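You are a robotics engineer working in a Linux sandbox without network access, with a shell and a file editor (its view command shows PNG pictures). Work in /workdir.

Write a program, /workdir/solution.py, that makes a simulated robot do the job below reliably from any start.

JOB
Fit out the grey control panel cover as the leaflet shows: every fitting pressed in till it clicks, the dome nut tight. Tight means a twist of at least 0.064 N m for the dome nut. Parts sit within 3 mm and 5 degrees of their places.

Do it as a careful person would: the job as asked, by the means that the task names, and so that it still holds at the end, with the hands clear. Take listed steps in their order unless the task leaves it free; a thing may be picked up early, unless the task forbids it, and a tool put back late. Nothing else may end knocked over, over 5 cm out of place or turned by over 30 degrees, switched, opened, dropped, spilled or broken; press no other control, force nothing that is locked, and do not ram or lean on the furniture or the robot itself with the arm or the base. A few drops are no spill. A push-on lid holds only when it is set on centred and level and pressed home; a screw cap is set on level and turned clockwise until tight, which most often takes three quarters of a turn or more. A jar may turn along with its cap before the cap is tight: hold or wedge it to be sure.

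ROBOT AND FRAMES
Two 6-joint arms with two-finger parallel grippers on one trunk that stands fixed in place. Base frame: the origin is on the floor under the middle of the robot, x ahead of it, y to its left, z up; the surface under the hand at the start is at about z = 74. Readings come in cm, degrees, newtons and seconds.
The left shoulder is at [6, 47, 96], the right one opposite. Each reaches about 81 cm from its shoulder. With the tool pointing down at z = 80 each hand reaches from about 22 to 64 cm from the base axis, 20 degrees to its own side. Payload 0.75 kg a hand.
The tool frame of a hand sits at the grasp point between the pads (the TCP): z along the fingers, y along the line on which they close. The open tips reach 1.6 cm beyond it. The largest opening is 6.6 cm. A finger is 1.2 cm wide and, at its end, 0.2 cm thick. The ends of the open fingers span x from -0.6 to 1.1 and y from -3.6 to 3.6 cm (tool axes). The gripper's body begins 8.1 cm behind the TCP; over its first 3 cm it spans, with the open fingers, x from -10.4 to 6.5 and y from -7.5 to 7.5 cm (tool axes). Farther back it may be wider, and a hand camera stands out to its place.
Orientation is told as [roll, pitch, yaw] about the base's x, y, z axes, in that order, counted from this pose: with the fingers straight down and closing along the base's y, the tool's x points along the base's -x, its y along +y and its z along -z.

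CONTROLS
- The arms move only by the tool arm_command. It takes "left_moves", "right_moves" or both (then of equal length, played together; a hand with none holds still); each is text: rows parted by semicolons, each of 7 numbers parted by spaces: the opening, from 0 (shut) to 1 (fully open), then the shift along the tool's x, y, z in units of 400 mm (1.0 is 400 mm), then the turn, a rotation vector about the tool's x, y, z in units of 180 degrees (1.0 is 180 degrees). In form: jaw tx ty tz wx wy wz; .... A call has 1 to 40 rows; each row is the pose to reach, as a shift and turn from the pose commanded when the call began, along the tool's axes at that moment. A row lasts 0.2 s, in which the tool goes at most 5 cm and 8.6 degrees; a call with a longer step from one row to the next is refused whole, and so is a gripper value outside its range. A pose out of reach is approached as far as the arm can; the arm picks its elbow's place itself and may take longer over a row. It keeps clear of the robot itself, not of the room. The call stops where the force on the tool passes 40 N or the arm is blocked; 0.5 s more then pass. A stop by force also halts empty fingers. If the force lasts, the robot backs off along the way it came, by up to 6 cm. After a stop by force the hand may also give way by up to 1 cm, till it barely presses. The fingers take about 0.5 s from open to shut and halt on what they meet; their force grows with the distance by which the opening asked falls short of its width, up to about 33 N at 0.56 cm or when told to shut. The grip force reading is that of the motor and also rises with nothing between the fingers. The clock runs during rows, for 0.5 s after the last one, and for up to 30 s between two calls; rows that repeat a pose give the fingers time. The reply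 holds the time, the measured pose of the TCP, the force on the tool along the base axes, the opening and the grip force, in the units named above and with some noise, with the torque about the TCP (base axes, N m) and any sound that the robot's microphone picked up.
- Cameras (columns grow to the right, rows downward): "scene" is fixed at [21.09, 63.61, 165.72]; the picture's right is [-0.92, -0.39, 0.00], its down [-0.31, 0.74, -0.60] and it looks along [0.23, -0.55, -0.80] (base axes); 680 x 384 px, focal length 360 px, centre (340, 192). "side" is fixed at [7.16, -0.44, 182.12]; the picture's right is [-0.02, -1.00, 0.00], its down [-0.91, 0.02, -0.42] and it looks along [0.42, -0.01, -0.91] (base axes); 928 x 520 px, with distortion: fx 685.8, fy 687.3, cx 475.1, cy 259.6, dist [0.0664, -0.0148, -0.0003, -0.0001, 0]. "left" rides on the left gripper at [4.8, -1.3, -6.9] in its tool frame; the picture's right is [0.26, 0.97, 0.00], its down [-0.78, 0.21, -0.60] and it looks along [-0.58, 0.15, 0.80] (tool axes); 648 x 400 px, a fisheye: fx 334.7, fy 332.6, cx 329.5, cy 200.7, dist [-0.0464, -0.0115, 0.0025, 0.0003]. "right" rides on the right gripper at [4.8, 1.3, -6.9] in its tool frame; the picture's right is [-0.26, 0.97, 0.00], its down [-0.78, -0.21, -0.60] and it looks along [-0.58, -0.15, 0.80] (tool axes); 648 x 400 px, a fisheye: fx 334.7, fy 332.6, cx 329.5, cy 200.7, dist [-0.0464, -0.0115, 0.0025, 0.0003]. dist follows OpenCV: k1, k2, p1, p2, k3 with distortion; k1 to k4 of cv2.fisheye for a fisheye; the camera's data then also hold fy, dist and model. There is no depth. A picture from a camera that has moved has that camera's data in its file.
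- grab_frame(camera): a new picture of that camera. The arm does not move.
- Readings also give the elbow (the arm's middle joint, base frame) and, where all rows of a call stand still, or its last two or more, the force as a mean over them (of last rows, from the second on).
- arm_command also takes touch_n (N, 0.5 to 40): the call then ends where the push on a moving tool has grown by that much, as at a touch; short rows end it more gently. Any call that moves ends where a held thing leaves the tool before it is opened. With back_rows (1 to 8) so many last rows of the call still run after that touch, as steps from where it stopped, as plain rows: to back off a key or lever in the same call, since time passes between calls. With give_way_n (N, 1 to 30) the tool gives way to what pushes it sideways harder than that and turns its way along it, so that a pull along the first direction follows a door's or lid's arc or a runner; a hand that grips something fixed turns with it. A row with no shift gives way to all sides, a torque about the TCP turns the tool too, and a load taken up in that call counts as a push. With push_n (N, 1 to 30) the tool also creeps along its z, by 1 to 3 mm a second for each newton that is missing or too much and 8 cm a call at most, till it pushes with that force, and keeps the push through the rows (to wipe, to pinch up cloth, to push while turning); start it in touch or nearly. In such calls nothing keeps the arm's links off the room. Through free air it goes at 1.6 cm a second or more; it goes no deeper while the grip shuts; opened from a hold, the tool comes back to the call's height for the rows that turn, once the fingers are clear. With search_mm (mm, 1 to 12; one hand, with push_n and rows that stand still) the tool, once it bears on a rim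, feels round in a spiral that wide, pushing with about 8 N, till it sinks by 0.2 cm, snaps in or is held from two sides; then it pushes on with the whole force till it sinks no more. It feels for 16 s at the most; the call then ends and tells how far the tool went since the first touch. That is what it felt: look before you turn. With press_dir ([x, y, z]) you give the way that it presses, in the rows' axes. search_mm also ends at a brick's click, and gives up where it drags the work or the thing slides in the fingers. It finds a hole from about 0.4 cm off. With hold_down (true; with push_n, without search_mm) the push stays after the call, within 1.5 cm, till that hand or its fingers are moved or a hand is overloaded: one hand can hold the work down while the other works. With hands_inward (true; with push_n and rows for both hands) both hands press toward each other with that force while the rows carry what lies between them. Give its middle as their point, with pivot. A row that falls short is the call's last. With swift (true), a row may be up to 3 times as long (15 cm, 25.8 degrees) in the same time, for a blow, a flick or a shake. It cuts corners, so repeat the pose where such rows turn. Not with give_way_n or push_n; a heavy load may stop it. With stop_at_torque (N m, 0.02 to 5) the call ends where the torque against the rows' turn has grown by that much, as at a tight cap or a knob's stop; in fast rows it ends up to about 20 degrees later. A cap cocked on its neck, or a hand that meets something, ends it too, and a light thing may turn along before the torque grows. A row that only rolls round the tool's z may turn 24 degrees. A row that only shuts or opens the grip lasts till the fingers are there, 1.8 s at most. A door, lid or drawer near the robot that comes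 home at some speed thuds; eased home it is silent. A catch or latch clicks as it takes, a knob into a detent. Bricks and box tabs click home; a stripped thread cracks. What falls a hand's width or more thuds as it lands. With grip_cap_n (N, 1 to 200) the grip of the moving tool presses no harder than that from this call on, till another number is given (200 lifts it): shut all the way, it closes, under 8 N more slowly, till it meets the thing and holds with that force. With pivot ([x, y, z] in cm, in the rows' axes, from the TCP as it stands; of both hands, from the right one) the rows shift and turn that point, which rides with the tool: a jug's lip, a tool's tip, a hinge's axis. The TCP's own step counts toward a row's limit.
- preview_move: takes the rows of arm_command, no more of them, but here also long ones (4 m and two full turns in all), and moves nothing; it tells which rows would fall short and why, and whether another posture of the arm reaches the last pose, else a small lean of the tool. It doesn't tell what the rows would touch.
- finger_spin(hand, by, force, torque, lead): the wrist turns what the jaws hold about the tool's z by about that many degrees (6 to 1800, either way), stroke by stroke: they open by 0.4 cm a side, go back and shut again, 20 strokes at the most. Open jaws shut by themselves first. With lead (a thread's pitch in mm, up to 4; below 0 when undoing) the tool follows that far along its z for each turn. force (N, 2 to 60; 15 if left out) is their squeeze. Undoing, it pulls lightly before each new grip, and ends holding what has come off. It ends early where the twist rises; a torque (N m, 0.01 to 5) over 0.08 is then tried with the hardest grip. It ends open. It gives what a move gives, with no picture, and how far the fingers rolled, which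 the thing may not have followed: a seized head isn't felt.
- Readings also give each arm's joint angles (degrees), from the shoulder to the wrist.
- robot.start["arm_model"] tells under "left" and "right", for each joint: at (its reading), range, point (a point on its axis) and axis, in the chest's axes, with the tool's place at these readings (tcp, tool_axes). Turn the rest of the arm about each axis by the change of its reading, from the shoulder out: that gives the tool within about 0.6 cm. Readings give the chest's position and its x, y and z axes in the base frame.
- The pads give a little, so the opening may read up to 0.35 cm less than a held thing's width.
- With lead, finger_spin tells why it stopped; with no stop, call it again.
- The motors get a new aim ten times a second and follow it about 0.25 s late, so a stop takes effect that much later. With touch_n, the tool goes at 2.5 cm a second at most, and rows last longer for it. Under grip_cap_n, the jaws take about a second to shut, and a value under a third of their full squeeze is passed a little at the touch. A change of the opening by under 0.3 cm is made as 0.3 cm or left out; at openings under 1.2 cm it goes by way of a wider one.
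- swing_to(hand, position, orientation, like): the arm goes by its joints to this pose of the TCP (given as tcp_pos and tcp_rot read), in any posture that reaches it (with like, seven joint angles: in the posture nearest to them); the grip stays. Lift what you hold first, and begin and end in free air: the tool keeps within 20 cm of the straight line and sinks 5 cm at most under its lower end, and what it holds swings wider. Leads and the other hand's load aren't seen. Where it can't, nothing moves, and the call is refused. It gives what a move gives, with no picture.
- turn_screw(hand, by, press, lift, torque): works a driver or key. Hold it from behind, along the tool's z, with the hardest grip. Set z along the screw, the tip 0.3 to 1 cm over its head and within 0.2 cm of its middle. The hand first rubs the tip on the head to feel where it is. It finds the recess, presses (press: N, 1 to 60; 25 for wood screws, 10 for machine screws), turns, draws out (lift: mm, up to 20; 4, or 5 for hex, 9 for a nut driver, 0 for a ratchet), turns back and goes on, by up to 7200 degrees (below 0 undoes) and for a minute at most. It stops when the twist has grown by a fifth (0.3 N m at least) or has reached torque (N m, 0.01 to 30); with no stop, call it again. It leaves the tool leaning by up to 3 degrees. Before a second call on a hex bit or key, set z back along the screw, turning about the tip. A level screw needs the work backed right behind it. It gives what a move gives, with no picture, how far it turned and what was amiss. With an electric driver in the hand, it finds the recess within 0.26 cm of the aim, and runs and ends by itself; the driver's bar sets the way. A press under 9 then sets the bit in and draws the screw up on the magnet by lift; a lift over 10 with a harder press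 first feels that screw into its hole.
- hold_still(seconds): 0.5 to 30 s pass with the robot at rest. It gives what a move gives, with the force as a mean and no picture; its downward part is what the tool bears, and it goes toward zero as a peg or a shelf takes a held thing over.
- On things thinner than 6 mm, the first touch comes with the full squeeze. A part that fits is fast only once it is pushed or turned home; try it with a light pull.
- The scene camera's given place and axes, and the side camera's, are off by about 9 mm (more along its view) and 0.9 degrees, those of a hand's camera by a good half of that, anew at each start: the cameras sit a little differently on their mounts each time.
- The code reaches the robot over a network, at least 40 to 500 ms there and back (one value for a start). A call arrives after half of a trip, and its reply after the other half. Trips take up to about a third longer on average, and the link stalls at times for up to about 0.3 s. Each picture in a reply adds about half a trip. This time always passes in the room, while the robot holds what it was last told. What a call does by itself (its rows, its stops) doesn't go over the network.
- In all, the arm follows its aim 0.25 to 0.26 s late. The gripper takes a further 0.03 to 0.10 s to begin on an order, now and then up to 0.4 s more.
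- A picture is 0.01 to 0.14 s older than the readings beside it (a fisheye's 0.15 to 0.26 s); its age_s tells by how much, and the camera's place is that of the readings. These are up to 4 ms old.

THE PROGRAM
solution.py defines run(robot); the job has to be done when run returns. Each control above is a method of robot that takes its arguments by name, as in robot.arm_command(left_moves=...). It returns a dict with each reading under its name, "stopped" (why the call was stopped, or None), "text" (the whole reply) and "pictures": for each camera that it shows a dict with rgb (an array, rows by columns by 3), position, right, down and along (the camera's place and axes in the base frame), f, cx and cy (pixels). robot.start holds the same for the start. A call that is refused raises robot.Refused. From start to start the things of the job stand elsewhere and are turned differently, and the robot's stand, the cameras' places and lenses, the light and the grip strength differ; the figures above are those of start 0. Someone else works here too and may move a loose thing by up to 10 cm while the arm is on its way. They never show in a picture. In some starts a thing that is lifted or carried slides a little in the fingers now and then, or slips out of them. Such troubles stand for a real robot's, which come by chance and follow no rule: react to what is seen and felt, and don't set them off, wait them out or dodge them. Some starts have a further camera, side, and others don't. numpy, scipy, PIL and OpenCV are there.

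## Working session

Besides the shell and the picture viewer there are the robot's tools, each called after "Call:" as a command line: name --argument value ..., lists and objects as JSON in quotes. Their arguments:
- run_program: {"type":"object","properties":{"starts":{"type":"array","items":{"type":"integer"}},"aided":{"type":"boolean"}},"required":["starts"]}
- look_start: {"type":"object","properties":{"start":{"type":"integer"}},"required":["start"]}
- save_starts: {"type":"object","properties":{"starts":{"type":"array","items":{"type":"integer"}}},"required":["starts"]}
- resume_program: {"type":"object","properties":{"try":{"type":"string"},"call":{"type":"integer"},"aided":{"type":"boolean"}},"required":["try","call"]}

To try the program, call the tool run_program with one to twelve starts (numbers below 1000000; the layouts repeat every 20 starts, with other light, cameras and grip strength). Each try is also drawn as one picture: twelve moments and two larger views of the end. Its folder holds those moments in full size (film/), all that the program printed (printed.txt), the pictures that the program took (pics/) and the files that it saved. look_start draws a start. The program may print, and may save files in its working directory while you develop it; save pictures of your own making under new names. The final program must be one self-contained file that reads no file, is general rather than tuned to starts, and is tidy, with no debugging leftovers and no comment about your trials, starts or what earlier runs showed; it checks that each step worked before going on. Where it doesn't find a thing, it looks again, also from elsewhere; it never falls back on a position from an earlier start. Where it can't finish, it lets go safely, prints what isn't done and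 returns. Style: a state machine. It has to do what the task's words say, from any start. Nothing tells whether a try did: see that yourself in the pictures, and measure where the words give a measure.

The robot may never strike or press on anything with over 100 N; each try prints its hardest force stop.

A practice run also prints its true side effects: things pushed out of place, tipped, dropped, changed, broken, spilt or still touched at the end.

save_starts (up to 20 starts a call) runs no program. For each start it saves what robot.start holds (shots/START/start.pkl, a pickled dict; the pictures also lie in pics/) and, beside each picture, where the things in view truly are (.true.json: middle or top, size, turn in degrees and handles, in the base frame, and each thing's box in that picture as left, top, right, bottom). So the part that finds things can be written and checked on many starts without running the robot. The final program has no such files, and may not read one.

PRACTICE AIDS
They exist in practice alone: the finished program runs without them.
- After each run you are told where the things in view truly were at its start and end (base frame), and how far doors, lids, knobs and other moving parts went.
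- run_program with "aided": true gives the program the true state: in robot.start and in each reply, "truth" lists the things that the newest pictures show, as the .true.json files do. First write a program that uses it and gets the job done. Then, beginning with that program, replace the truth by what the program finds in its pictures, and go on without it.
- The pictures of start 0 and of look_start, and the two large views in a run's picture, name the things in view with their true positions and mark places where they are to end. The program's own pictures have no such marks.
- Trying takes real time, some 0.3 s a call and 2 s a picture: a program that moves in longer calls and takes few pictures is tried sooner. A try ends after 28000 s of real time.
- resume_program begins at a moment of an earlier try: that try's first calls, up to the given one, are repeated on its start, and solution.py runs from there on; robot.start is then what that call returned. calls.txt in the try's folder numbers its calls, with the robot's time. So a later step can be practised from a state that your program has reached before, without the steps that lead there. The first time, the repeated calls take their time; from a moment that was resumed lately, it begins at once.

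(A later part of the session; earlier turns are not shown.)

```bash
cd /workdir && cat src/a_geom.py src/b_model.py
```

```text
# ---------------------------------------------------------------- geometry
# Poses are 4 x 4 matrices; lengths are in cm and angles in degrees.

DOWN = np.diag([-1.0, 1.0, -1.0])           # tool axes at roll = pitch = yaw = 0


def turn(axis, angle):
    """Rotation matrix about the x (0), y (1) or z (2) axis."""
    c, s = math.cos(math.radians(angle)), math.sin(math.radians(angle))
    i, j = (axis + 1) % 3, (axis + 2) % 3
    m = np.eye(3)
    m[i, i], m[i, j], m[j, i], m[j, j] = c, -s, s, c
    return m


def frame(rotation=None, origin=(0.0, 0.0, 0.0)):
    m = np.eye(4)
    if rotation is not None:
        m[:3, :3] = rotation
    m[:3, 3] = origin
    return m


def shift(x=0.0, y=0.0, z=0.0):
    return frame(None, (x, y, z))


def level(x, y, z, yaw=0.0):
    return frame(turn(2, yaw), (x, y, z))


def inverse(m):
    return frame(m[:3, :3].T, -m[:3, :3].T @ m[:3, 3])


def apply(m, points):
    return np.asarray(points, float) @ m[:3, :3].T + m[:3, 3]


def to_twist(m):
    """Shift and rotation vector of a pose, as six numbers."""
    return np.r_[m[:3, 3], Rotation.from_matrix(m[:3, :3]).as_rotvec(degrees=True)]


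def from_twist(twist):
    return frame(Rotation.from_rotvec(twist[3:], degrees=True).as_matrix(), twist[:3])


def yaw_of(m):
    return math.degrees(math.atan2(m[1, 0] - m[0, 1], m[0, 0] + m[1, 1]))


def tilt_of(m):
    return math.degrees(math.acos(min(1.0, max(-1.0, m[2, 2]))))


def wrap(angle, period=360.0):
    return (angle + period / 2) % period - period / 2


def leaning(heading, lean, tip):
    """Tool pose with the fingers' ends at `tip`. The camera's side of the hand
    faces `heading`, and the fingers slant that way by `lean`."""
    axes = turn(2, heading) @ turn(1, -lean) @ DOWN @ turn(2, 180)
    return frame(axes, np.asarray(tip, float) - axes @ FINGERTIP)


def between(a, b, fraction):
    """The pose that lies part of the way from a to b."""
    axes = a[:3, :3] @ from_twist(to_twist(inverse(a) @ b) * fraction)[:3, :3]
    return frame(axes, a[:3, 3] + (b[:3, 3] - a[:3, 3]) * fraction)


# The joints, from the shoulder out: waist, upper arm, elbow, forearm roll, wrist pitch, wrist roll.
UPPER_ARM, FOREARM, HAND = 30.594, 30.0, 19.974
SHOULDER = {"left": np.array([6.0, 47.0, 96.0]), "right": np.array([6.0, -47.0, 96.0])}
WRIST_TO_TOOL = np.array([[0.0, 0, 1], [0, 1, 0], [-1, 0, 0]])


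def forward(side, q):
    upper = turn(2, q[0]) @ turn(1, q[1])
    fore = upper @ turn(1, q[2])
    hand = fore @ turn(0, q[3]) @ turn(1, q[4]) @ turn(0, q[5])
    return frame(hand @ WRIST_TO_TOOL,
                 SHOULDER[side] + UPPER_ARM * upper[:, 0] + FOREARM * fore[:, 0] + HAND * hand[:, 0])


def stretch(side, pose):
    """Distance from the shoulder to the wrist."""
    return np.linalg.norm(pose[:3, 3] - HAND * pose[:3, 2] - SHOULDER[side])


def backward(side, pose):
    """Joint angles for a tool pose, with the elbow up and the wrist bent down."""
    wrist = pose[:3, 3] - HAND * pose[:3, 2] - SHOULDER[side]
    distance = np.linalg.norm(wrist)
    bend = math.acos(np.clip((distance ** 2 - UPPER_ARM ** 2 - FOREARM ** 2) / (2 * UPPER_ARM * FOREARM), -1, 0.995))
    rise = math.asin(wrist[2] / distance) + math.atan2(FOREARM * math.sin(bend), UPPER_ARM + FOREARM * math.cos(bend))
    arm = np.degrees([math.atan2(wrist[1], wrist[0]), -rise, bend])
    m = (turn(2, arm[0]) @ turn(1, arm[1] + arm[2])).T @ pose[:3, :3] @ WRIST_TO_TOOL.T
    return np.r_[arm, np.degrees([math.atan2(m[1, 0], -m[2, 0]), math.acos(np.clip(m[0, 0], -1, 1)),
                                  math.atan2(m[0, 1], m[0, 2])])]


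def tip_jacobian(side, q):
    """Shift of the fingers' ends for a degree of each joint (3 x 6)."""
    tips = [apply(forward(side, q + step), FINGERTIP) for step in np.vstack([np.zeros(6), 0.01 * np.eye(6)])]
    return (np.array(tips[1:]) - tips[0]).T / 0.01
# ------------------------------------------------------------------ shapes
# A fitting's frame lies in the middle of the face that it rests on, with z up
# and x as on its board. Boards and cover have theirs on their top face.

COLOURS = {
    "table": (124, 143, 116), "finger": (42, 38, 34), "cover": (215, 195, 175), "dark": (35, 22, 12),
    "board": (196, 150, 105), "board side": (99, 77, 56), "glass": (53, 71, 64), "green": (70, 143, 63),
    "black": (70, 61, 57), "black side": (38, 29, 23), "white": (283, 278, 264), "white side": (181, 154, 129),
    "steel": (279, 254, 227), "steel side": (149, 126, 103), "grey": (119, 112, 108), "grey side": (64, 56, 51),
    "orange": (265, 156, 67), "orange side": (137, 61, 11), "blue": (93, 124, 190), "blue side": (39, 43, 60),
    "teal": (69, 166, 159), "teal side": (48, 89, 78), "yellow": (269, 211, 43), "yellow side": (170, 120, 9),
    "red": (202, 53, 41), "chrome side": (190, 165, 140), "cover side": (128, 116, 104),
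}

Patch = namedtuple("Patch", "shapes colour trust", defaults=(1.0,))


def disc(z, radius, corners=28):
    angles = np.linspace(0, 2 * np.pi, corners, endpoint=False)
    radius *= 1.004 if corners > 8 else 1.0
    return np.column_stack([radius * np.cos(angles), radius * np.sin(angles), np.full(corners, float(z))])


def oblong(z, half_x, half_y, corner=0.0):
    points = []
    for quarter, (sx, sy) in enumerate(((1, 1), (-1, 1), (-1, -1), (1, -1))):
        for a in np.linspace(0, np.pi / 2, 1 if corner == 0 else 3 if corner < 0.5 else 5) + quarter * np.pi / 2:
            points.append((sx * (half_x - corner) + corner * np.cos(a), sy * (half_y - corner) + corner * np.sin(a), z))
    return np.array(points, float)


def at_height(points, z):
    return points * (1, 1, 0) + (0, 0, z)


def block(top, base, colour, trust=1.0):
    return [Patch([np.vstack([top, at_height(top, base)])], colour + " side", 0.7 * trust), Patch([top], colour, trust)]


def pillow(half, base, top, bevel, colour):
    """A box (two half sizes) or a cylinder (one) with rounded edges."""
    rings = []
    for angle in np.radians([0, 45, 90]):
        inset, rise = bevel * (1 - math.cos(angle)), bevel * (1 - math.sin(angle))
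        sizes = [size - inset for size in half]
        rings += [disc(z, *sizes) if len(half) == 1 else oblong(z, *sizes, bevel - inset + 1e-3)
                  for z in (top - rise, base + rise)]
    return [Patch([np.vstack(rings)], colour + " side"), Patch([rings[2]], colour, 0.4)]


def dome(radius, base, shoulder, top, colour):
    rings = [disc(shoulder + (top - shoulder) * math.sin(a), radius * math.cos(a)) for a in np.radians([0, 20, 40, 60, 78])]
    return [Patch([np.vstack([disc(base, radius)] + rings)], colour)]


def bore(top, base, colour="dark"):
    return [Patch([top, at_height(top, base)], colour)]


def placed(patches, pose):
    return [p._replace(shapes=[apply(pose, s) for s in p.shapes]) for p in patches]


def lamp(colour):
    return block(disc(0.25, 1.05), 0, "chrome", 0.0)[:1] + dome(0.935, 0.26, 0.965, 1.645, colour)


LOOKS = {
    "rivet": pillow((0.8,), 0, 1.0, 0.11, "blue"),
    "grille": pillow((2.03, 2.835), 0, 1.0, 0.23, "white")
    + [Patch([oblong(1.03, 0.15, 2.19) + (0.597 * k, 0, 0)], "dark", 0.5) for k in range(-2, 3)],
    "grommet": block(disc(1.0, 1.35), 0, "black") + [Patch([disc(1.0, 0.595)], "dark", 0.5)],
    "red lamp": lamp("red"), "yellow lamp": lamp("yellow"), "green lamp": lamp("green"),
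    "key": pillow((1.21, 1.61), 0, 0.99, 0.19, "black") + pillow((0.77, 1.165), 0.88, 1.37, 0.19, "orange"),
    "gland": pillow((1.31, 1.31), 0, 1.0, 0.2, "grey") + block(disc(1.84, 0.8), 1.0, "grey", 0.5)
    + [Patch([disc(1.84, 0.365)], "dark", 0.5)],
    "collar": block(disc(0.9, 2.19), 0, "yellow") + [Patch([disc(0.9, 0.935)], "yellow side")]
    + bore(disc(0.9, 0.935), -0.8),
    "bezel": block(oblong(0.98, 2.785, 4.485), 0, "black") + bore(oblong(0.98, 1.625, 3.335), -1.05, "board side"),
    "nut": [Patch([np.vstack([disc(0, 1.365, 6), disc(1.23, 1.365, 6)])], "steel side", 0.7)]
    + block(disc(1.81, 1.155), 1.23, "steel") + [Patch([disc(1.81, 0.39)], "board side")],
    "stop button": dome(1.575, 0.44, 1.5, 1.85, "red"),
    "window": pillow((2.135, 3.805), 0, 0.975, 0.22, "teal") + [Patch([oblong(1.0, 1.505, 3.21)], "glass")],
}

BOARDS = {side: placed(block(oblong(0, 12.18, 10.48, 0.8), -2, "board", 0.5), shift(-7.51, y))
          for side, y in (("left", 6.0), ("right", -6.0))}
COVER = oblong(0, 10.27, 17.3, 1.7)

# The fittings in the leaflet's order: step, kind, board, place on it, place in the cover.
KIT = (
    (2, "rivet", "left", (-17.3, -1.0), (7.8, 14.8)), (2, "rivet", "left", (-17.5, 4.0), (-7.8, 14.8)),
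    (2, "rivet", "right", (-17.3, 1.0), (7.8, -14.8)), (2, "rivet", "right", (-17.3, -4.0), (-7.8, -14.8)),
    (3, "grille", "left", (0.0, 0.0), (5.3, 9.5)), (3, "grommet", "left", (-7.0, 11.0), (0.0, 13.5)),
    (3, "grille", "right", (0.0, 0.0), (5.3, -9.5)), (3, "grommet", "right", (-7.0, -4.5), (0.0, -13.5)),
    (4, "red lamp", "right", (-7.0, 1.5), (-0.6, 4.5)), (4, "green lamp", "left", (-7.0, 4.0), (-0.6, -4.5)),
    (4, "yellow lamp", "left", (-7.0, -1.5), (-0.6, 0.0)),
    (5, "key", "left", (-12.3, -0.5), (-6.2, 2.6)), (5, "key", "right", (-12.3, 0.5), (-6.2, -2.6)),
    (6, "gland", "left", (-12.7, 6.0), (-5.2, 9.0)), (6, "bezel", "left", (0.0, 10.5), (5.3, 0.0)),
    (6, "collar", "right", (-8.0, -12.2), (-5.2, -9.0)),
    (7, "nut", "left", (-15.0, 12.2), (-5.2, 9.0)), (7, "stop button", "right", (-15.5, -11.5), (-5.2, -9.0)),
    (7, "window", "right", (0.0, -11.0), (5.3, 0.0)),
)
HOLES = {
    "rivet": disc(0, 0.405), "grille": oblong(0, 1.58, 2.43), "grommet": disc(0, 0.98), "red lamp": disc(0, 0.79),
    "yellow lamp": disc(0, 0.79), "green lamp": disc(0, 0.79), "key": oblong(0, 0.88, 1.28),
    "gland": oblong(0, 0.925, 0.925), "bezel": oblong(0, 2.19, 3.92), "collar": disc(0, 1.38),
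    "stop button": disc(0, 0.935), "window": oblong(0, 1.625, 3.2),
}


def hole(kind):
    return [Patch([HOLES[kind]], "cover side", 0.8)] + bore(HOLES[kind], -0.39)


def peg(kind, length):
    """The part of a fitting that goes into its hole."""
    rim = HOLES[kind]
    inward = np.sign(rim) if len(rim) == 4 else rim / np.linalg.norm(rim[0])
    colour = "black side" if "lamp" in kind or kind == "stop button" else LOOKS[kind][0].colour
    return [Patch([np.vstack([at_height(rim - inset * inward, z) for inset, z in (
        (0.055, 0.3), (0.055, 0.12 - length), (0.17, -length))])], colour)]


FINGERTIP = np.array([0.28, 0.0, 1.62])      # middle of the fingers' ends, in the tool's frame


def fingers(opening):
    """Both fingers in the tool's frame: a wedge, its round knuckle and its root."""
    wedge = [(x, y, 1.62) for x in (0.78, -0.22) for y in (0.0, 0.17)]
    wedge += [(1.93, 0.62, -4.09), (1.82, 2.47, -3.65), (-3.31, 0.85, -6.93), (-3.31, 2.8, -6.93),
              (1.24, 0.8, -6.13), (1.24, 2.8, -6.13)]
    knuckle = [(1.62 + 1.08 * math.cos(a), y, -5.02 + 1.08 * math.sin(a))
               for a in np.radians([-60, -30, 0, 20, 40, 60, 80, 180]) for y in (0.75, 2.53)]
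    root = [(x, y, z) for x, z in ((1.85, -6.1), (-2.1, -5.9), (-2.3, -9.0), (1.85, -8.0)) for y in (0.9, 3.5)]
    return [Patch([(np.array(points) + (0, opening / 2, 0)) * (1, side, 1)], "finger", trust)
            for side in (1, -1) for points, trust in ((wedge, 1.0), (knuckle, 0.3), (root, 0.0))]
```

```bash
cd /workdir && cat src/c_vision.py
```

```text
# ------------------------------------------------------------------ vision
# A body is a list of convex patches with a pose in the camera's frame. Its
# outlines are drawn, the matching colour steps are sought across them in the
# picture, and the pose is bent until both agree.

HIDDEN = -1                                  # label of pixels that tell nothing


class Picture:
    def __init__(self, data):
        self.data = data
        self.rgb = data["rgb"].astype(np.float32)
        self.height, self.width = self.rgb.shape[:2]
        axes = np.column_stack([data["right"], data["down"], data["along"]])
        self.pose = frame(Rotation.from_matrix(axes).as_matrix(), data["position"])
        self.fisheye = data.get("model") == "fisheye"
        self.focal = np.array([data["f"], data.get("fy", data["f"])])
        self.centre = np.array([data["cx"], data["cy"]]) - 0.5
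        self.gain = np.ones(3)               # colour cast and exposure
        self._blurred = {}

    def blurred(self, sigma):
        if sigma not in self._blurred:
            self._blurred[sigma] = cv2.GaussianBlur(self.rgb, (0, 0), sigma)
        return self._blurred[sigma]

    def project(self, points):
        """Pixels of points given in the camera's frame."""
        xy, z = points[..., :2], points[..., 2]
        k = self.data.get("dist")
        if self.fisheye:
            r = np.maximum(np.hypot(xy[..., 0], xy[..., 1]), 1e-9)
            a = np.minimum(np.arctan2(r, z), 1.9)
            a2 = a * a
            xy = xy * (a * (1 + a2 * (k[0] + a2 * (k[1] + a2 * (k[2] + a2 * k[3])))) / r)[..., None]
        else:
            xy = xy / np.maximum(z, 1.0)[..., None]
            if k is not None:
                r2 = np.minimum((xy * xy).sum(-1), 1.5)
                xy = xy * (1 + r2 * (k[0] + r2 * (k[1] + r2 * k[4])))[..., None]
        return self.centre + self.focal * xy

    def hidden(self, masks):
        """The pixels under the masks: polygons, each with a margin (px)."""
        covered = np.zeros((self.height, self.width), np.uint8)
        for polygon, margin in masks:
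            polygon = np.round(polygon * 8).astype(np.int32)
            cv2.fillPoly(covered, [polygon], 1, shift=3)
            cv2.polylines(covered, [polygon], True, 1, 2 * margin + 1, shift=3)
        return covered > 0

    def inside(self, pixels, margin=3):
        ok = ((pixels >= margin) & (pixels <= (self.width - 1 - margin, self.height - 1 - margin))).all(-1)
        if self.fisheye:
            ok &= np.linalg.norm(pixels - self.centre, axis=-1) < 0.98 * self.focal[0]
        return ok


def sample(image, pixels):
    pixels = pixels.astype(np.float32)
    return cv2.remap(image, pixels[..., 0], pixels[..., 1], cv2.INTER_LINEAR,
                     borderMode=cv2.BORDER_REPLICATE)


def outline(points, eye, spacing):
    """Points along the outline of a convex patch as seen from the eye, with
    the two corners and the fraction that each is interpolated from."""
    rays = points - eye
    flat = rays[:, :2] / np.maximum(np.abs(rays[:, 2:]), 0.05)
    first = cv2.convexHull(flat.astype(np.float32), returnPoints=False)[:, 0]
    second = np.roll(first, -1)
    unit = rays / np.linalg.norm(rays, axis=1)[:, None]
    count = np.ceil(np.linalg.norm(unit[second] - unit[first], axis=1) / spacing).astype(int).clip(1)
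    side = np.repeat(np.arange(len(first)), count)
    fraction = (np.arange(len(side)) - (np.cumsum(count) - count)[side]) / count[side]
    return first[side], second[side], fraction


class Drawing:
    """The bodies as the camera should see them: a label for each pixel and
    points along each visible edge. Later bodies cover earlier ones."""

    def __init__(self, picture, bodies, masks=(), alone=False, spacing=5.0):
        """Edges of bodies drawn `alone` are told by their own colour only, whatever lies behind."""
        self.picture, self.labels = picture, np.zeros((picture.height, picture.width), np.int16)
        self.alone = alone
        self.patches, self.owners = [Patch(None, "table")], [-1]
        rims = []
        for index, (patches, pose) in enumerate(bodies):
            eye = inverse(pose)[:3, 3]
            for patch in patches:
                label, fills = len(self.patches), []
                self.patches.append(patch)
                self.owners.append(index)
                for number, points in enumerate(patch.shapes):
                    i, j, f = outline(points, eye, spacing / picture.focal[0])
                    rim = points[i] + (points[j] - points[i]) * f[:, None]
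                    pixels = picture.project(apply(pose, rim))
                    fills.append(np.round(pixels * 8).astype(np.int32))
                    twin = rim + (patch.shapes[-1 - number] - points)[0]       # a bore's other end
                    beyond = picture.project(apply(pose, twin)) - pixels if len(patch.shapes) > 1 else 0 * pixels
                    trust = np.full(len(i), patch.trust * 0.4 ** number)
                    rims.append((np.full(len(i), label), rim, pixels, beyond, trust))
                    rims[-1] += (np.column_stack([np.full(len(i), number), i, j, f]),)  # dev
                self._fill(fills, label)
        self.labels[picture.hidden(masks)] = HIDDEN
        self._find_edges(rims)

    def _fill(self, polygons, label):
        """Paints where all the polygons overlap: a bore shows its depth only
        where both of its ends line up."""
        if len(polygons) == 1:
            cv2.fillPoly(self.labels, polygons, label, shift=3)
            return
        count = np.zeros(self.labels.shape, np.uint8)
        for polygon in polygons:
            count += cv2.fillPoly(np.zeros_like(count), [polygon], 1, shift=3)
        self.labels[count == len(polygons)] = label

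    def label_at(self, pixels):
        at = np.round(pixels).astype(int)
        return self.labels[at[:, 1].clip(0, self.picture.height - 1), at[:, 0].clip(0, self.picture.width - 1)]

    def _find_edges(self, rims):
        label, _, start, beyond, trust = (np.concatenate([r[k] for r in rims]) for k in range(5))
        along = np.concatenate([np.roll(r[2], -1, 0) - r[2] for r in rims])
        middle = np.concatenate([(r[1] + np.roll(r[1], -1, 0)) / 2 for r in rims])
        centre = np.concatenate([np.broadcast_to(r[2].mean(0), r[2].shape) for r in rims])
        source = np.concatenate([r[5] for r in rims])  # dev
        pixels = start + along / 2
        length = np.linalg.norm(along, axis=1)
        normal = along[:, ::-1] * (1, -1) / np.maximum(length, 1e-6)[:, None]
        normal *= np.sign(((pixels - centre) * normal).sum(1))[:, None]
        inner, outer = self.label_at(pixels - 1.7 * normal), self.label_at(pixels + 1.7 * normal)
        self.colours = np.array([COLOURS[p.colour] for p in self.patches], np.float32)
        step = self.colours[label] - self.colours[outer]
        trust = trust * np.minimum(length / 5.0, 1.0) * ((beyond * normal).sum(1) >= 0)
        hues = np.array([p.colour.split()[0] for p in self.patches])
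        distinct = (hues[label] != hues[outer]) if self.alone else np.linalg.norm(step, axis=1) > 28
        keep = ((inner == label) & (outer != label) & (outer != HIDDEN) & (outer < label) & (trust > 0)
                & (self.label_at(pixels + 4 * normal) != HIDDEN)
                & distinct & self.picture.inside(pixels))
        self.points, self.pixels, self.normal = middle[keep], pixels[keep], normal[keep]
        self.label, self.step, self.trust = label[keep], step[keep], trust[keep]
        self.owner = np.array(self.owners)[self.label]
        self.source, self.outer = source[keep], outer[keep]  # dev

    def learn_colours(self):
        """Takes each patch's colour from the picture, shade included."""
        for label in np.unique(self.label):
            seen = self.picture.rgb[self.labels == label]
            if len(seen) > 30:
                self.colours[label] = np.median(seen, axis=0) / self.picture.gain

    def contrast(self, inner, outer, index):
        """How much the colours met just inside and outside of edge points look like those edges."""
        if self.alone:
            own = self.colours[self.label[index]][:, None]
            near, far = (np.linalg.norm(rgb - own, axis=2) for rgb in (inner, outer))
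            scale = 0.5 * np.linalg.norm(own, axis=2) + 25
            return np.linalg.norm(inner - outer, axis=2) / scale / (1 + (near / (0.7 * far + 0.3 * scale)) ** 4)
        size = np.linalg.norm(self.step[index], axis=1)[:, None]
        slope = np.einsum("nkc,nc->nk", inner - outer, self.step[index] / size)
        agree = slope / (np.linalg.norm(inner - outer, axis=2) + 3.0)
        return np.clip(slope / size, 0, None) * np.clip(agree, 0, 1) ** 2

    def seek(self, reach):
        """How far outward of each edge point the picture shows the expected
        colour step (px), and how clearly (0 to 1)."""
        offsets = np.arange(-reach - 2, reach + 2.01, 0.5)
        if not len(self.pixels):
            return np.zeros(0), np.zeros(0)
        line = self.pixels[:, None] + offsets[None, :, None] * self.normal[:, None]
        values = sample(self.picture.blurred(0.6), line) / self.picture.gain
        score = self.contrast(values[:, :-4], values[:, 4:], slice(None))
        offsets = offsets[2:-2]
        peak = (score[:, 1:-1] >= score[:, :-2]) & (score[:, 1:-1] > score[:, 2:])
        merit = np.minimum(score[:, 1:-1], 0.5) * peak * (1 - 0.5 * (offsets[1:-1] / (reach + 1)) ** 2)
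        best = merit.argmax(1) + 1
        rows = np.arange(len(best))
        a, b, c = score[rows, best - 1], score[rows, best], score[rows, best + 1]
        found = offsets[best] + 0.25 * np.clip((a - c) / np.minimum(a - 2 * b + c, -1e-6), -1, 1)
        inner, outer = values[rows, best].sum(1), values[rows, best + 4].sum(1)
        found -= 0.5 * (inner - outer) / (inner + outer + 20)        # blur makes bright faces look larger
        clarity = np.clip((b - 0.06) / 0.2, 0, 1) * (merit[rows, best - 1] > 0)
        return found, clarity

    def search(self, pivot, spread):
        """The twist about the pivot that lays the chosen edges best on the
        picture. Each small group of edge points scores every shift nearby;
        twists drawn at random, ever nearer the best, collect those scores."""
        index = np.flatnonzero(self.chosen)
        index = index[::1 + len(index) // 450]
        cell = np.floor(self.pixels[index] / 70).astype(int) @ (1, 100)
        _, group = np.unique(cell, return_inverse=True)
        member = (group == np.arange(group.max() + 1)[:, None]).astype(np.float32)
        middles = member @ self.seen[index] / member.sum(1)[:, None]
        across = [pixel_jacobian(self.picture, middles, np.array(d, float), pivot) for d in ((1, 0), (0, 1))]
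        size_px = np.median(np.linalg.norm(np.hstack(across) * np.tile(spread, 2), axis=1))
        pitch = 2 if size_px < 12 else 3 if size_px < 30 else 4
        half = int(np.clip(2.2 * size_px / pitch, 5, 22))
        image = self.picture.blurred(0.5 * pitch) / self.picture.gain.astype(np.float32)
        grid = np.arange(-half, half + 1) * pitch
        at = self.pixels[index, None] + np.stack(np.meshgrid(grid, grid), -1).reshape(-1, 2)
        span = 0.8 * pitch * self.normal[index, None]
        score = self.contrast(sample(image, at - span), sample(image, at + span), index)
        score = np.minimum(score / 0.42, 1) * self.picture.inside(at, 0)
        maps = ((member * self.trust[index]) @ score).reshape(-1, len(grid), len(grid)).astype(np.float32)
        rng = np.random.default_rng(0)
        best, rows = np.zeros((1, 6)), np.arange(len(maps))
        for blur, scatter, count in ((1.6, 1.0, 30000), (1.0, 0.35, 15000), (0.6, 0.15, 6000), (0.3, 0.06, 3000)):
            soft = np.pad([cv2.GaussianBlur(m, (0, 0), blur) for m in maps], ((0, 0), (1, 1), (1, 1)))
            twists = np.vstack([best, best[rng.integers(len(best), size=count)]
                                + rng.normal(size=(count, 6)) * scatter * np.asarray(spread)])
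            u, v = ((twists @ j.T / pitch + half + 1.5).astype(int).clip(0, 2 * half + 2) for j in across)
            total = soft[rows, v, u].sum(1) * (1 - 0.008 * ((twists / spread) ** 2).sum(1))
            best = twists[np.argsort(-total)[:40]]
        return best[0]

    def measure_gain(self):
        """Sets the picture's colour gain from its large, plain faces."""
        labels = self.labels[::6, ::6]
        plain = np.array([p.colour in ("cover", "board") for p in self.patches] + [False])[labels]
        if plain.sum() > 40:
            ratio = self.picture.rgb[::6, ::6][plain] / self.colours[labels[plain]]
            self.picture.gain = np.clip(np.median(ratio, axis=0), 0.4, 1.6)


def pixel_jacobian(picture, points, normal, pivot):
    """How far each point moves along its normal (px) for a small twist about
    the pivot frame; the points and the pivot are in the camera's frame."""
    base = picture.project(points)
    slope = np.stack([((picture.project(points + 1e-3 * axis) - base) * normal).sum(1) * 1e3
                      for axis in pivot[:3, :3].T], 1)
    local = apply(inverse(pivot), points)
    return np.hstack([slope, np.cross(local, slope) * math.pi / 180])


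def fit(picture, bodies, moving, pivot, spread, masks=(), reaches=(10, 5, 3, 2), coarse=False, alone=False, focus=None):
    """Moves the bodies numbered in `moving` as one until they match the picture.

    `spread` is how far they are thought to be off, as a twist about `pivot`; edges near
    the point `focus` count most. Returns the motion (camera frame), the covariance of that
    twist and the final drawing, whose `score` is the share of their edges that was confirmed.
    """
    motion, weight = np.eye(4), np.diag(1 / np.asarray(spread, float) ** 2)
    information = weight

    def draw():
        moved = [(p, motion @ pose if i in moving else pose) for i, (p, pose) in enumerate(bodies)]
        result = Drawing(picture, moved, masks, alone)
        if alone:
            result.learn_colours()
        result.chosen = np.isin(result.owner, moving)
        poses = np.array([pose for _, pose in moved])[result.owner]
        result.seen = np.einsum("nij,nj->ni", poses[:, :3, :3], result.points) + poses[:, :3, 3]
        return result

    def solve(jacobian, offset, trust, scale):
        prior = to_twist(inverse(pivot) @ motion @ pivot)
        twist = np.zeros(6)
        for soften in (4.0, 2.0, 1.0, 1.0):
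            w = trust / (1 + ((offset - jacobian @ twist) / (scale * soften)) ** 2) ** 2
            normal_matrix = (jacobian.T * w) @ jacobian / 4.0 + weight
            twist = np.linalg.solve(normal_matrix, (jacobian.T * w) @ offset / 4.0 - weight @ prior)
        return pivot @ from_twist(prior + twist) @ inverse(pivot), normal_matrix

    drawing = draw()
    drawing.measure_gain()
    if coarse and drawing.chosen.sum() > 8:
        motion = pivot @ from_twist(drawing.search(pivot, spread)) @ inverse(pivot)
        drawing = draw()
        drawing.measure_gain()
    for reach in reaches:
        use = drawing.chosen
        if use.sum() > 5:
            offset, clarity = drawing.seek(reach)
            if focus is not None:
                clarity *= 0.25 + 3.0 / (1 + (np.linalg.norm(drawing.seen - focus, axis=1) / 3.0) ** 3)
            jacobian = pixel_jacobian(picture, drawing.seen[use], drawing.normal[use], pivot)
            motion, information = solve(jacobian, offset[use], (drawing.trust * clarity)[use], 0.7 + 0.25 * reach)
            drawing = draw()
    drawing.offset, drawing.clarity = drawing.seek(3)
    drawing.matched = (np.abs(drawing.offset) < 1.6) & (drawing.clarity > 0.3)
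    trust = drawing.trust * drawing.chosen
    drawing.score = (trust * drawing.matched).sum() / (trust.sum() + 1.0)
    return motion, np.linalg.inv(information), drawing


def silhouettes(picture, patches, pose, margin):
    """Masks that hide a body, given in the camera's frame, from a fit."""
    masks = []
    for patch in patches:
        points = apply(pose, patch.shapes[0])
        i, j, f = outline(points, np.zeros(3), 0.03)
        masks.append((picture.project(points[i] + (points[j] - points[i]) * f[:, None]), margin))
    return masks


def tint(rgb):
    """Hue and brightness, scaled so that a step of 1 is a clear difference."""
    rgb = np.maximum(rgb, 0) + 6.0
    total = rgb.sum(-1, keepdims=True)
    return np.concatenate([rgb / total / 0.05, np.log(total) / 0.45], -1).astype(np.float32)


class TopView:
    """A picture laid on a level plane: rows run along x and columns along y."""

    def __init__(self, picture, camera, height, masks, pitch, x, y):
        self.corner, self.pitch = np.array([x[0], y[0]], float), pitch
        xs, ys = np.meshgrid(np.arange(*x, pitch), np.arange(*y, pitch), indexing="ij")
        points = apply(inverse(camera), np.stack([xs, ys, np.full_like(xs, height)], -1))
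        pixels = picture.project(points)
        hidden = picture.hidden(masks).astype(np.float32)
        self.valid = picture.inside(pixels) & (points[..., 2] > 1) & (sample(hidden, pixels) == 0)
        self.rgb = sample(picture.blurred(1.0), pixels)
        green = self.valid & (self.rgb[..., 1] > 1.04 * self.rgb[..., [0, 2]].max(-1))
        if green.sum() > 50:
            self.rgb /= np.median(self.rgb[green], axis=0) / COLOURS["table"]

    def find(self, patches, yaws, radius=26.0):
        """Yields the places (x, y, yaw) where a body's colours match, the best first."""
        half = int(radius / self.pitch)
        names = sorted({p.colour for p in patches if "side" not in p.colour})
        seen = tint(self.rgb)
        evidence = [(np.exp(-0.5 * ((seen - tint(np.array(COLOURS[n]))) ** 2).sum(-1) / 1.7) - 0.3) * self.valid
                    for n in names]
        size = [cv2.getOptimalDFTSize(n + 2 * half) for n in self.valid.shape]
        spectra = [np.fft.rfft2(e, size) for e in evidence]
        scores = []
        for yaw in yaws:
            labels = np.full((2 * half + 1,) * 2, -1, np.int16)
            for patch in patches:
                if patch.colour in names:
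                    flat = half - apply(level(0, 0, 0, yaw), patch.shapes[0])[:, 1::-1] / self.pitch
                    hull = cv2.convexHull(np.round(flat * 8).astype(np.int32))
                    cv2.fillPoly(labels, [hull], names.index(patch.colour), shift=3)
            areas = [labels == i for i in range(len(names))]
            total = sum(s * np.fft.rfft2(a / math.sqrt(a.sum() + 20), size) for s, a in zip(spectra, areas))
            scores.append(np.fft.irfft2(total, size)[half:half + self.valid.shape[0], half:half + self.valid.shape[1]])
        best = np.max(scores, axis=0)
        while best.max() > 0.01:
            row, column = np.unravel_index(best.argmax(), best.shape)
            yield (*(self.corner + self.pitch * np.array([row, column])), yaws[np.argmax([s[row, column] for s in scores])])
            cv2.circle(best, (int(column), int(row)), half // 2, 0.0, -1)
```

```bash
cd /workdir && cat src/d_arms.py src/e_kit.py
```

```text
# -------------------------------------------------------------------- arms

FULL_OPENING = 6.59
CRUISE = 85.5                                # height of the fingertips on their way
SAG = np.array([0.0, -0.35, -0.15, 0.0, 0.0, 0.0])       # how far a motor's aim leads its joint at rest
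PLAY = np.array([0.1, 0.85, 0.5, 0.15, 0.25, 0.15])      # and by how much more while it moves
STIFFNESS = np.array([43.0, 265.0, 227.0, 10.4, 37.0, 10.4])     # of the joints, N m per radian


class Survey:
    """A Kalman filter over the zero errors of the joints and over the places
    (x, y, z, yaw) of the two boards and the cover."""

    ZEROS = {"left": slice(0, 6), "right": slice(6, 12)}
    PLACES = {"left": slice(12, 16), "right": slice(16, 20), "cover": slice(20, 24)}
    NOISE = np.array([0.1, 0.1, 0.1, 0.3, 0.3, 0.3])

    def __init__(self):
        self.state = np.zeros(24)
        self.covariance = np.diag(np.r_[np.tile([1.5, 1.2, 1.5, 3.0, 3.0, 2.0], 2), np.ones(12)] ** 2)

    def zero(self, side):
        return self.state[self.ZEROS[side]]

    def place(self, name):
        return level(*self.state[self.PLACES[name]])

    def locate(self, name, place, spread):
        """Forgets where a thing was and starts again from a rough place."""
        slot = self.PLACES[name]
        self.state[slot] = place
        self.covariance[slot, :] = self.covariance[:, slot] = 0.0
        self.covariance[slot, slot] = np.diag(np.square(spread))

    def _mismatch(self, state, arm, name, seen):
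        """The twist about the fingertips from where a thing should be to where it was seen."""
        hand = forward(arm.side, arm.joints + state[self.ZEROS[arm.side]])
        pivot = shift(*apply(hand, FINGERTIP))
        return to_twist(inverse(pivot) @ hand @ seen @ inverse(level(*state[self.PLACES[name]])) @ pivot)

    def _slope(self, state, arm, name, seen):
        base, slope = self._mismatch(state, arm, name, seen), np.zeros((6, 24))
        for i in np.r_[self.ZEROS[arm.side], self.PLACES[name]]:
            slope[:, i] = (self._mismatch(state + 1e-4 * np.eye(24)[i], arm, name, seen) - base) / 1e-4
        return base, slope

    def spread(self, arm, name):
        """How far a thing may be seen off its place, as a twist about the fingertips."""
        _, slope = self._slope(self.state, arm, name, inverse(arm.pose) @ self.place(name))
        return np.sqrt(np.diag(slope @ self.covariance @ slope.T) + self.NOISE ** 2)

    def loosen(self, name, distance):
        """Allows for a thing having been nudged."""
        slot = self.PLACES[name]
        self.covariance[slot, slot] += np.diag(np.square([distance, distance, 0.0, 3 * distance]))

    def surprise(self, arm, name, seen, covariance):
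        """How many standard deviations lie between a sighting and what was expected."""
        mismatch, slope = self._slope(self.state, arm, name, seen)
        total = slope @ self.covariance @ slope.T + covariance + np.diag(self.NOISE ** 2)
        return math.sqrt(mismatch @ np.linalg.solve(total, mismatch))

    def update(self, arm, name, seen, covariance):
        state = self.state
        for _ in range(3):
            mismatch, slope = self._slope(state, arm, name, seen)
            total = slope @ self.covariance @ slope.T + covariance + np.diag(self.NOISE ** 2)
            gain = self.covariance @ slope.T @ np.linalg.inv(total)
            state = self.state - gain @ (mismatch + slope @ (self.state - state))
        self.state, self.covariance = state, self.covariance - gain @ total @ gain.T


class Arm:
    """One arm. Goals are true poses: the joints' zero errors and their
    friction are allowed for on the way to the motors."""

    def __init__(self, robot, side, survey):
        self.robot, self.side, self.survey = robot, side, survey
        self.read(robot.start)
        self.aim, self.slack = self.joints + SAG, np.zeros(6)
        self.jaw = min(self.opening, FULL_OPENING)
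        self.mount = None                    # the tool's pose in its camera's frame
        self.sounds = []                     # fittings snapping in and popping out

    def read(self, reply):
        axes = Rotation.from_euler("xyz", reply[self.side + "_tcp_rot"], degrees=True).as_matrix() @ DOWN
        self.reading = frame(axes, reply[self.side + "_tcp_pos"])
        self.joints = backward(self.side, self.reading)
        self.opening = reply[self.side + "_gripper_width"]
        self.force = np.array(reply.get(self.side + "_mean force", reply[self.side + "_ft_force"]))
        self.twist = reply[self.side + "_wrist_torque"][2]

    @property
    def pose(self):
        return forward(self.side, self.joints + self.survey.zero(self.side))

    @property
    def tip(self):
        return apply(self.pose, FINGERTIP)

    def joints_for(self, pose):
        return backward(self.side, pose) - self.survey.zero(self.side)

    def send(self, aims, **options):
        """Plays the motors' aims as rows, with more rows where a step is too long."""
        path = [(self.aim, forward(self.side, self.aim))]
        for aim in aims:
            start = path[-1][0]
            step = to_twist(inverse(path[-1][1]) @ forward(self.side, aim))
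            most = 22.0 if np.array_equal(aim[:5], start[:5]) else 7.8
            angle = max(np.linalg.norm(step[3:]), np.abs(aim - start).max())
            count = 1 + int(max(np.linalg.norm(step[:3]) / 4.5, angle / most))
            path += [(q, forward(self.side, q)) for q in np.linspace(start, aim, count + 1)[1:]]
        for first in range(0, len(path) - 1, 40):
            base, rows = inverse(path[first][1]), []
            for self.aim, pose in path[first + 1:first + 41]:
                twist = to_twist(base @ pose) / (40, 40, 40, 180, 180, 180)
                rows.append(" ".join(f"{value:.6f}" for value in (self.jaw / FULL_OPENING, *twist)))
            reply = self.robot.arm_command(**{self.side + "_moves": ";".join(rows)}, **options)
            self.read(reply)
            self.sounds += [sound for sound in ("snap", "pop") if sound in reply["text"].partition("heard")[2]]
            if reply["stopped"]:
                self.aim = self.joints + SAG + PLAY * self.slack
                break
        return reply

    def follow(self, path, push=0.0):
        """Moves through a list of joint readings, leading each joint by its friction,
        and then pushes straight down with a force (N)."""
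        previous, aims = self.joints, []
        for q in path:
            self.slack = np.clip(self.slack + (q - previous) / (0.03 + 0.1 * PLAY), -1, 1)
            aims.append(q + SAG + PLAY * self.slack)
            previous = q
        if push:
            aims += [aims[-1] + self.yielding((0, 0, -force)) for force in np.linspace(0, push, 4)[1:]]
        return self.send(aims + aims[-1:])

    def glide(self, path):
        """Follows a path that ends in free air, and learns from where the joints come to rest."""
        before = self.joints
        reply = self.follow(path)
        lead = self.aim - self.joints - SAG
        stuck = np.abs(self.joints - before) < 0.1
        self.slack = np.where(stuck, np.clip(lead / PLAY, -1, 1), self.slack)
        far = np.abs(self.joints - before).max() > 8
        self.aim = self.aim - (0.8 if far else 0.4) * (lead - PLAY * self.slack)
        return reply

    def line(self, start, goal, step):
        distance = np.linalg.norm(to_twist(inverse(start) @ goal) * (1, 1, 1, 0.4, 0.4, 0.4))
        distance = max(distance, 0.35 * np.abs(backward(self.side, goal) - backward(self.side, start))[:3].max())
        return [self.joints_for(between(start, goal, f)) for f in np.linspace(0, 1, 2 + int(distance / step))[1:]]

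    def move(self, goal, step=1.0):
        """Goes straight to a pose in free air."""
        return self.glide(self.line(self.pose, goal, step))

    def reach(self, goal, step=0.2):
        """Goes straight and slowly to a pose, expecting to touch something."""
        return self.follow(self.line(self.pose, goal, step))

    def lean(self, force):
        """Bears straight down with a force (N) on what the hand touches, and pushes no other way."""
        self.slack = np.zeros(6)
        return self.send([self.joints + SAG + self.yielding((0, 0, -force))] * 2)

    def settle(self, goal, sideways, upward, tries=4):
        """Goes straight to a pose, and again until the fingertips are that near it."""
        for _ in range(tries):
            self.move(goal)
            miss = self.tip - apply(goal, FINGERTIP)
            if np.hypot(*miss[:2]) < sideways and abs(miss[2]) < upward:
                return True
        return False

    def travel(self, goal, height=CRUISE, path=()):
        """Rises, swings over by the joints and comes down on the goal from above."""
        start = forward(self.side, path[-1] + self.survey.zero(self.side)) if len(path) else self.pose
        low, high = (apply(p, FINGERTIP)[2] for p in (start, goal))
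        up, over = shift(z=max(height - low, 0.0)) @ start, shift(z=max(height - high, 1.0)) @ goal
        a, b = backward(self.side, up), backward(self.side, over)
        count = 3 + int(max(np.linalg.norm(up[:3, 3] - over[:3, 3]) / 3.2, np.abs(b - a).max() / 6.0))
        swing = [forward(self.side, a + (b - a) * (f - 0.1 * math.sin(2 * math.pi * f)))
                 for f in np.linspace(0, 1, count + 1)[1:]]
        swing = [self.joints_for(shift(z=max(height - apply(p, FINGERTIP)[2], 0.0)) @ p) for p in swing]
        down = self.line(over, goal, 1.5)
        return self.glide(list(path) + self.line(start, up, 2.0) + swing + down + down[-1:])

    def grip(self, opening, rows=2, **options):
        self.jaw = min(opening, FULL_OPENING)
        return self.send([self.aim] * rows, **options)

    def yielding(self, force):
        """How far the joints give, in degrees, when the fingertips push with a force (N)."""
        lever = tip_jacobian(self.side, self.joints) * 0.573
        return np.degrees(lever.T @ force / STIFFNESS)
# ---------------------------------------------------------------- fittings

# Half sizes where the fingers take a fitting (one for a round one), its height, the length of its peg,
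# and how far from its middle two fingertips can press on it.
Size = namedtuple("Size", "half height peg rim")
SIZES = {
    "rivet": Size((0.8,), 1.0, 1.3, 0.1), "grommet": Size((1.35,), 1.0, 0.9, 0.95),
    "collar": Size((2.2,), 0.9, 0.8, 1.55), "red lamp": Size((0.95,), 1.6, 1.2, 0.35),
    "yellow lamp": Size((0.95,), 1.6, 1.2, 0.35), "green lamp": Size((0.95,), 1.6, 1.2, 0.35),
    "stop button": Size((1.6,), 1.8, 1.3, 0.5), "key": Size((1.2, 1.6), 1.3, 1.35, 0.3),
    "gland": Size((1.3, 1.3), 1.9, 1.2, 0.55), "grille": Size((2.0, 2.8), 1.0, 1.0, 0.9),
    "bezel": Size((2.8, 4.5), 1.0, 1.0, 2.2), "window": Size((2.1, 3.75), 0.7, 1.35, 0.9),
    "nut": Size((1.25, 1.25), 1.8, 0.0, 0.0),
}
STANDS_ON = {"nut": "gland", "stop button": "collar", "window": "bezel"}
SEAT_HEIGHT = {"nut": 1.45, "stop button": 0.9, "window": 1.0}       # the nut's is at the start of its thread
NUT_PERIOD = 45                              # the fingers sit square on the nut every so many degrees


class Fitting:
    def __init__(self, step, kind, board, pocket, hole):
        self.step, self.kind, self.size, self.looks = step, kind, SIZES[kind], LOOKS[kind]
        self.carrier, self.pose = board, shift(*pocket)      # what it is on, and where on that
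        self.seat = shift(*hole, SEAT_HEIGHT.get(kind, 0.0))
        self.whole = (peg(kind, self.size.peg) if self.size.peg else []) + self.looks
        self.entry = self.size.peg or 0.4                    # how far above its seat it meets its counterpart
        self.round = len(self.size.half) == 1
        self.play = 0.01 if self.round else 4.0              # doubt about its turn when it is loose
        self.done = False
        self.setbacks = 0


# The hand's heading and lean in the fitting's frame, where its tips are, how wide the thing is there, a cost.
Grasp = namedtuple("Grasp", "heading lean tip width cost")


def grasps(part):
    """The ways to take an upright fitting. A round one may be turned at will."""
    half = part.size.half
    for lean in range(-35, 41, 5):
        height = 0.2 + 0.5 * abs(math.sin(math.radians(lean))) + (0.35 if part.kind == "stop button" else 0.0)
        if part.kind == "collar":
            for heading in range(0, 360, 10):
                yield Grasp(heading, lean, (0, 0, height), 2 * half[0], 0.0)
        elif part.round:
            yield Grasp(0, lean, (0, 0, height), 2 * half[0], 0.0)
        elif part.kind == "nut":
            for heading in np.arange(NUT_PERIOD / 2, 360, NUT_PERIOD) if lean == 0 else ():
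                yield Grasp(heading, 0, turn(2, heading) @ (FINGERTIP[0], 0, 0.3), 2 * half[1], 0.0)
        elif part.kind == "bezel":
            for (heading, ahead), end in itertools.product(((0, 1), (180, -1)), (1, -1)):
                yield Grasp(heading, lean, (ahead * lean / 75, end * 3.835, height), 1.29, 0.0)
        elif part.kind == "window":
            for heading, along in itertools.product((90, 270), (0, 1.3, -1.3, 2.4, -2.4)):
                yield Grasp(heading, lean, (0, along, height), 2 * half[0], along ** 2 / 3)
        else:
            for heading, across in ((0, 1), (90, 0), (180, 1), (270, 0)):
                yield Grasp(heading, lean, (0, 0, height), 2 * half[across], 0.3 * half[across])


def hand_on(pose, grasp):
    return pose @ leaning(grasp.heading, grasp.lean, grasp.tip)


def strain(side, pose):
    """How awkward a tool pose is for an arm; infinite beyond its reach."""
    q, reach = backward(side, pose), stretch(side, pose)
    if reach > 59.6 or q[4] < 12 or abs(q[5]) > 163 or abs(q[3]) > 110:
        return math.inf
    outward, lever, _ = turn(2, -q[0]) @ pose[:3, 2] * HAND
    lean = math.degrees(math.acos(-pose[2, 2]))
    return ((max(reach - 55, 0) / 2) ** 2 + (max(25 - q[4], 0) / 8) ** 2 + (lever / 5) ** 2 + (lean / 20) ** 2
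            + (min(outward, 0) / 3) ** 2)


def turns(part):
    """The turns about its own axis with which a fitting may be seated."""
    period = {"gland": 90, "nut": 10, "collar": 360}.get(part.kind, 10 if part.round else 360)
    return [level(0, 0, 0, yaw) for yaw in range(0, 360, period)]


Plan = namedtuple("Plan", "cost side grasp source target")


def plan_move(part, sides, source, target):
    """The easiest arm and grasp to take a fitting from one pose to another.
    `source` and `target` of the plan are the turns to give those poses."""
    best = Plan(math.inf, None, None, None, None)
    for side, grasp in itertools.product(sides, grasps(part)):
        ends = []
        for pose, choices in ((source, turns(part) if part.round else [np.eye(4)]), (target, turns(part))):
            hands = [hand_on(pose @ choice, grasp) for choice in choices]
            ends.append([(cost, backward(side, hand)[5], choice) for hand, choice in zip(hands, choices)
                         if (cost := strain(side, hand)) < 30])
        for first, second in itertools.product(*ends):
            cost = (grasp.cost + (min(grasp.lean + 15, 0) / 7) ** 2 + first[0] + second[0]
                    + (abs(first[1] - second[1]) + abs(first[1])) / 200)
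            if cost < best.cost:
                best = Plan(cost, side, grasp, first[2], second[2])
    return best


def plan_push(part, sides, seat):
    """The easiest arm and grasp to press on a fitting with both fingertips."""
    best = Plan(math.inf, None, None, np.eye(4), np.eye(4))
    for side, heading, lean in itertools.product(sides, range(0, 360, 10), range(-35, 36, 5)):
        width = 2 * part.size.rim / (max(abs(math.sin(math.radians(heading))), 0.1) if part.kind == "bezel" else 1)
        low_corner = turn(2, heading)[:, 0] * 0.5 * math.copysign(min(abs(lean) / 10, 1), lean)
        grasp = Grasp(heading, lean, low_corner + (0, 0, part.size.height + 0.5 * abs(math.sin(math.radians(lean)))),
                      max(width - 0.2, 0.0), 0.0)
        hand = hand_on(seat, grasp)
        cost = strain(side, hand) + (max(stretch(side, hand) - 53, 0) / 2) ** 2 + abs(backward(side, hand)[5]) / 60
        if width < 6.0 and cost < best.cost:
            best = best._replace(cost=cost, side=side, grasp=grasp)
    return best
```

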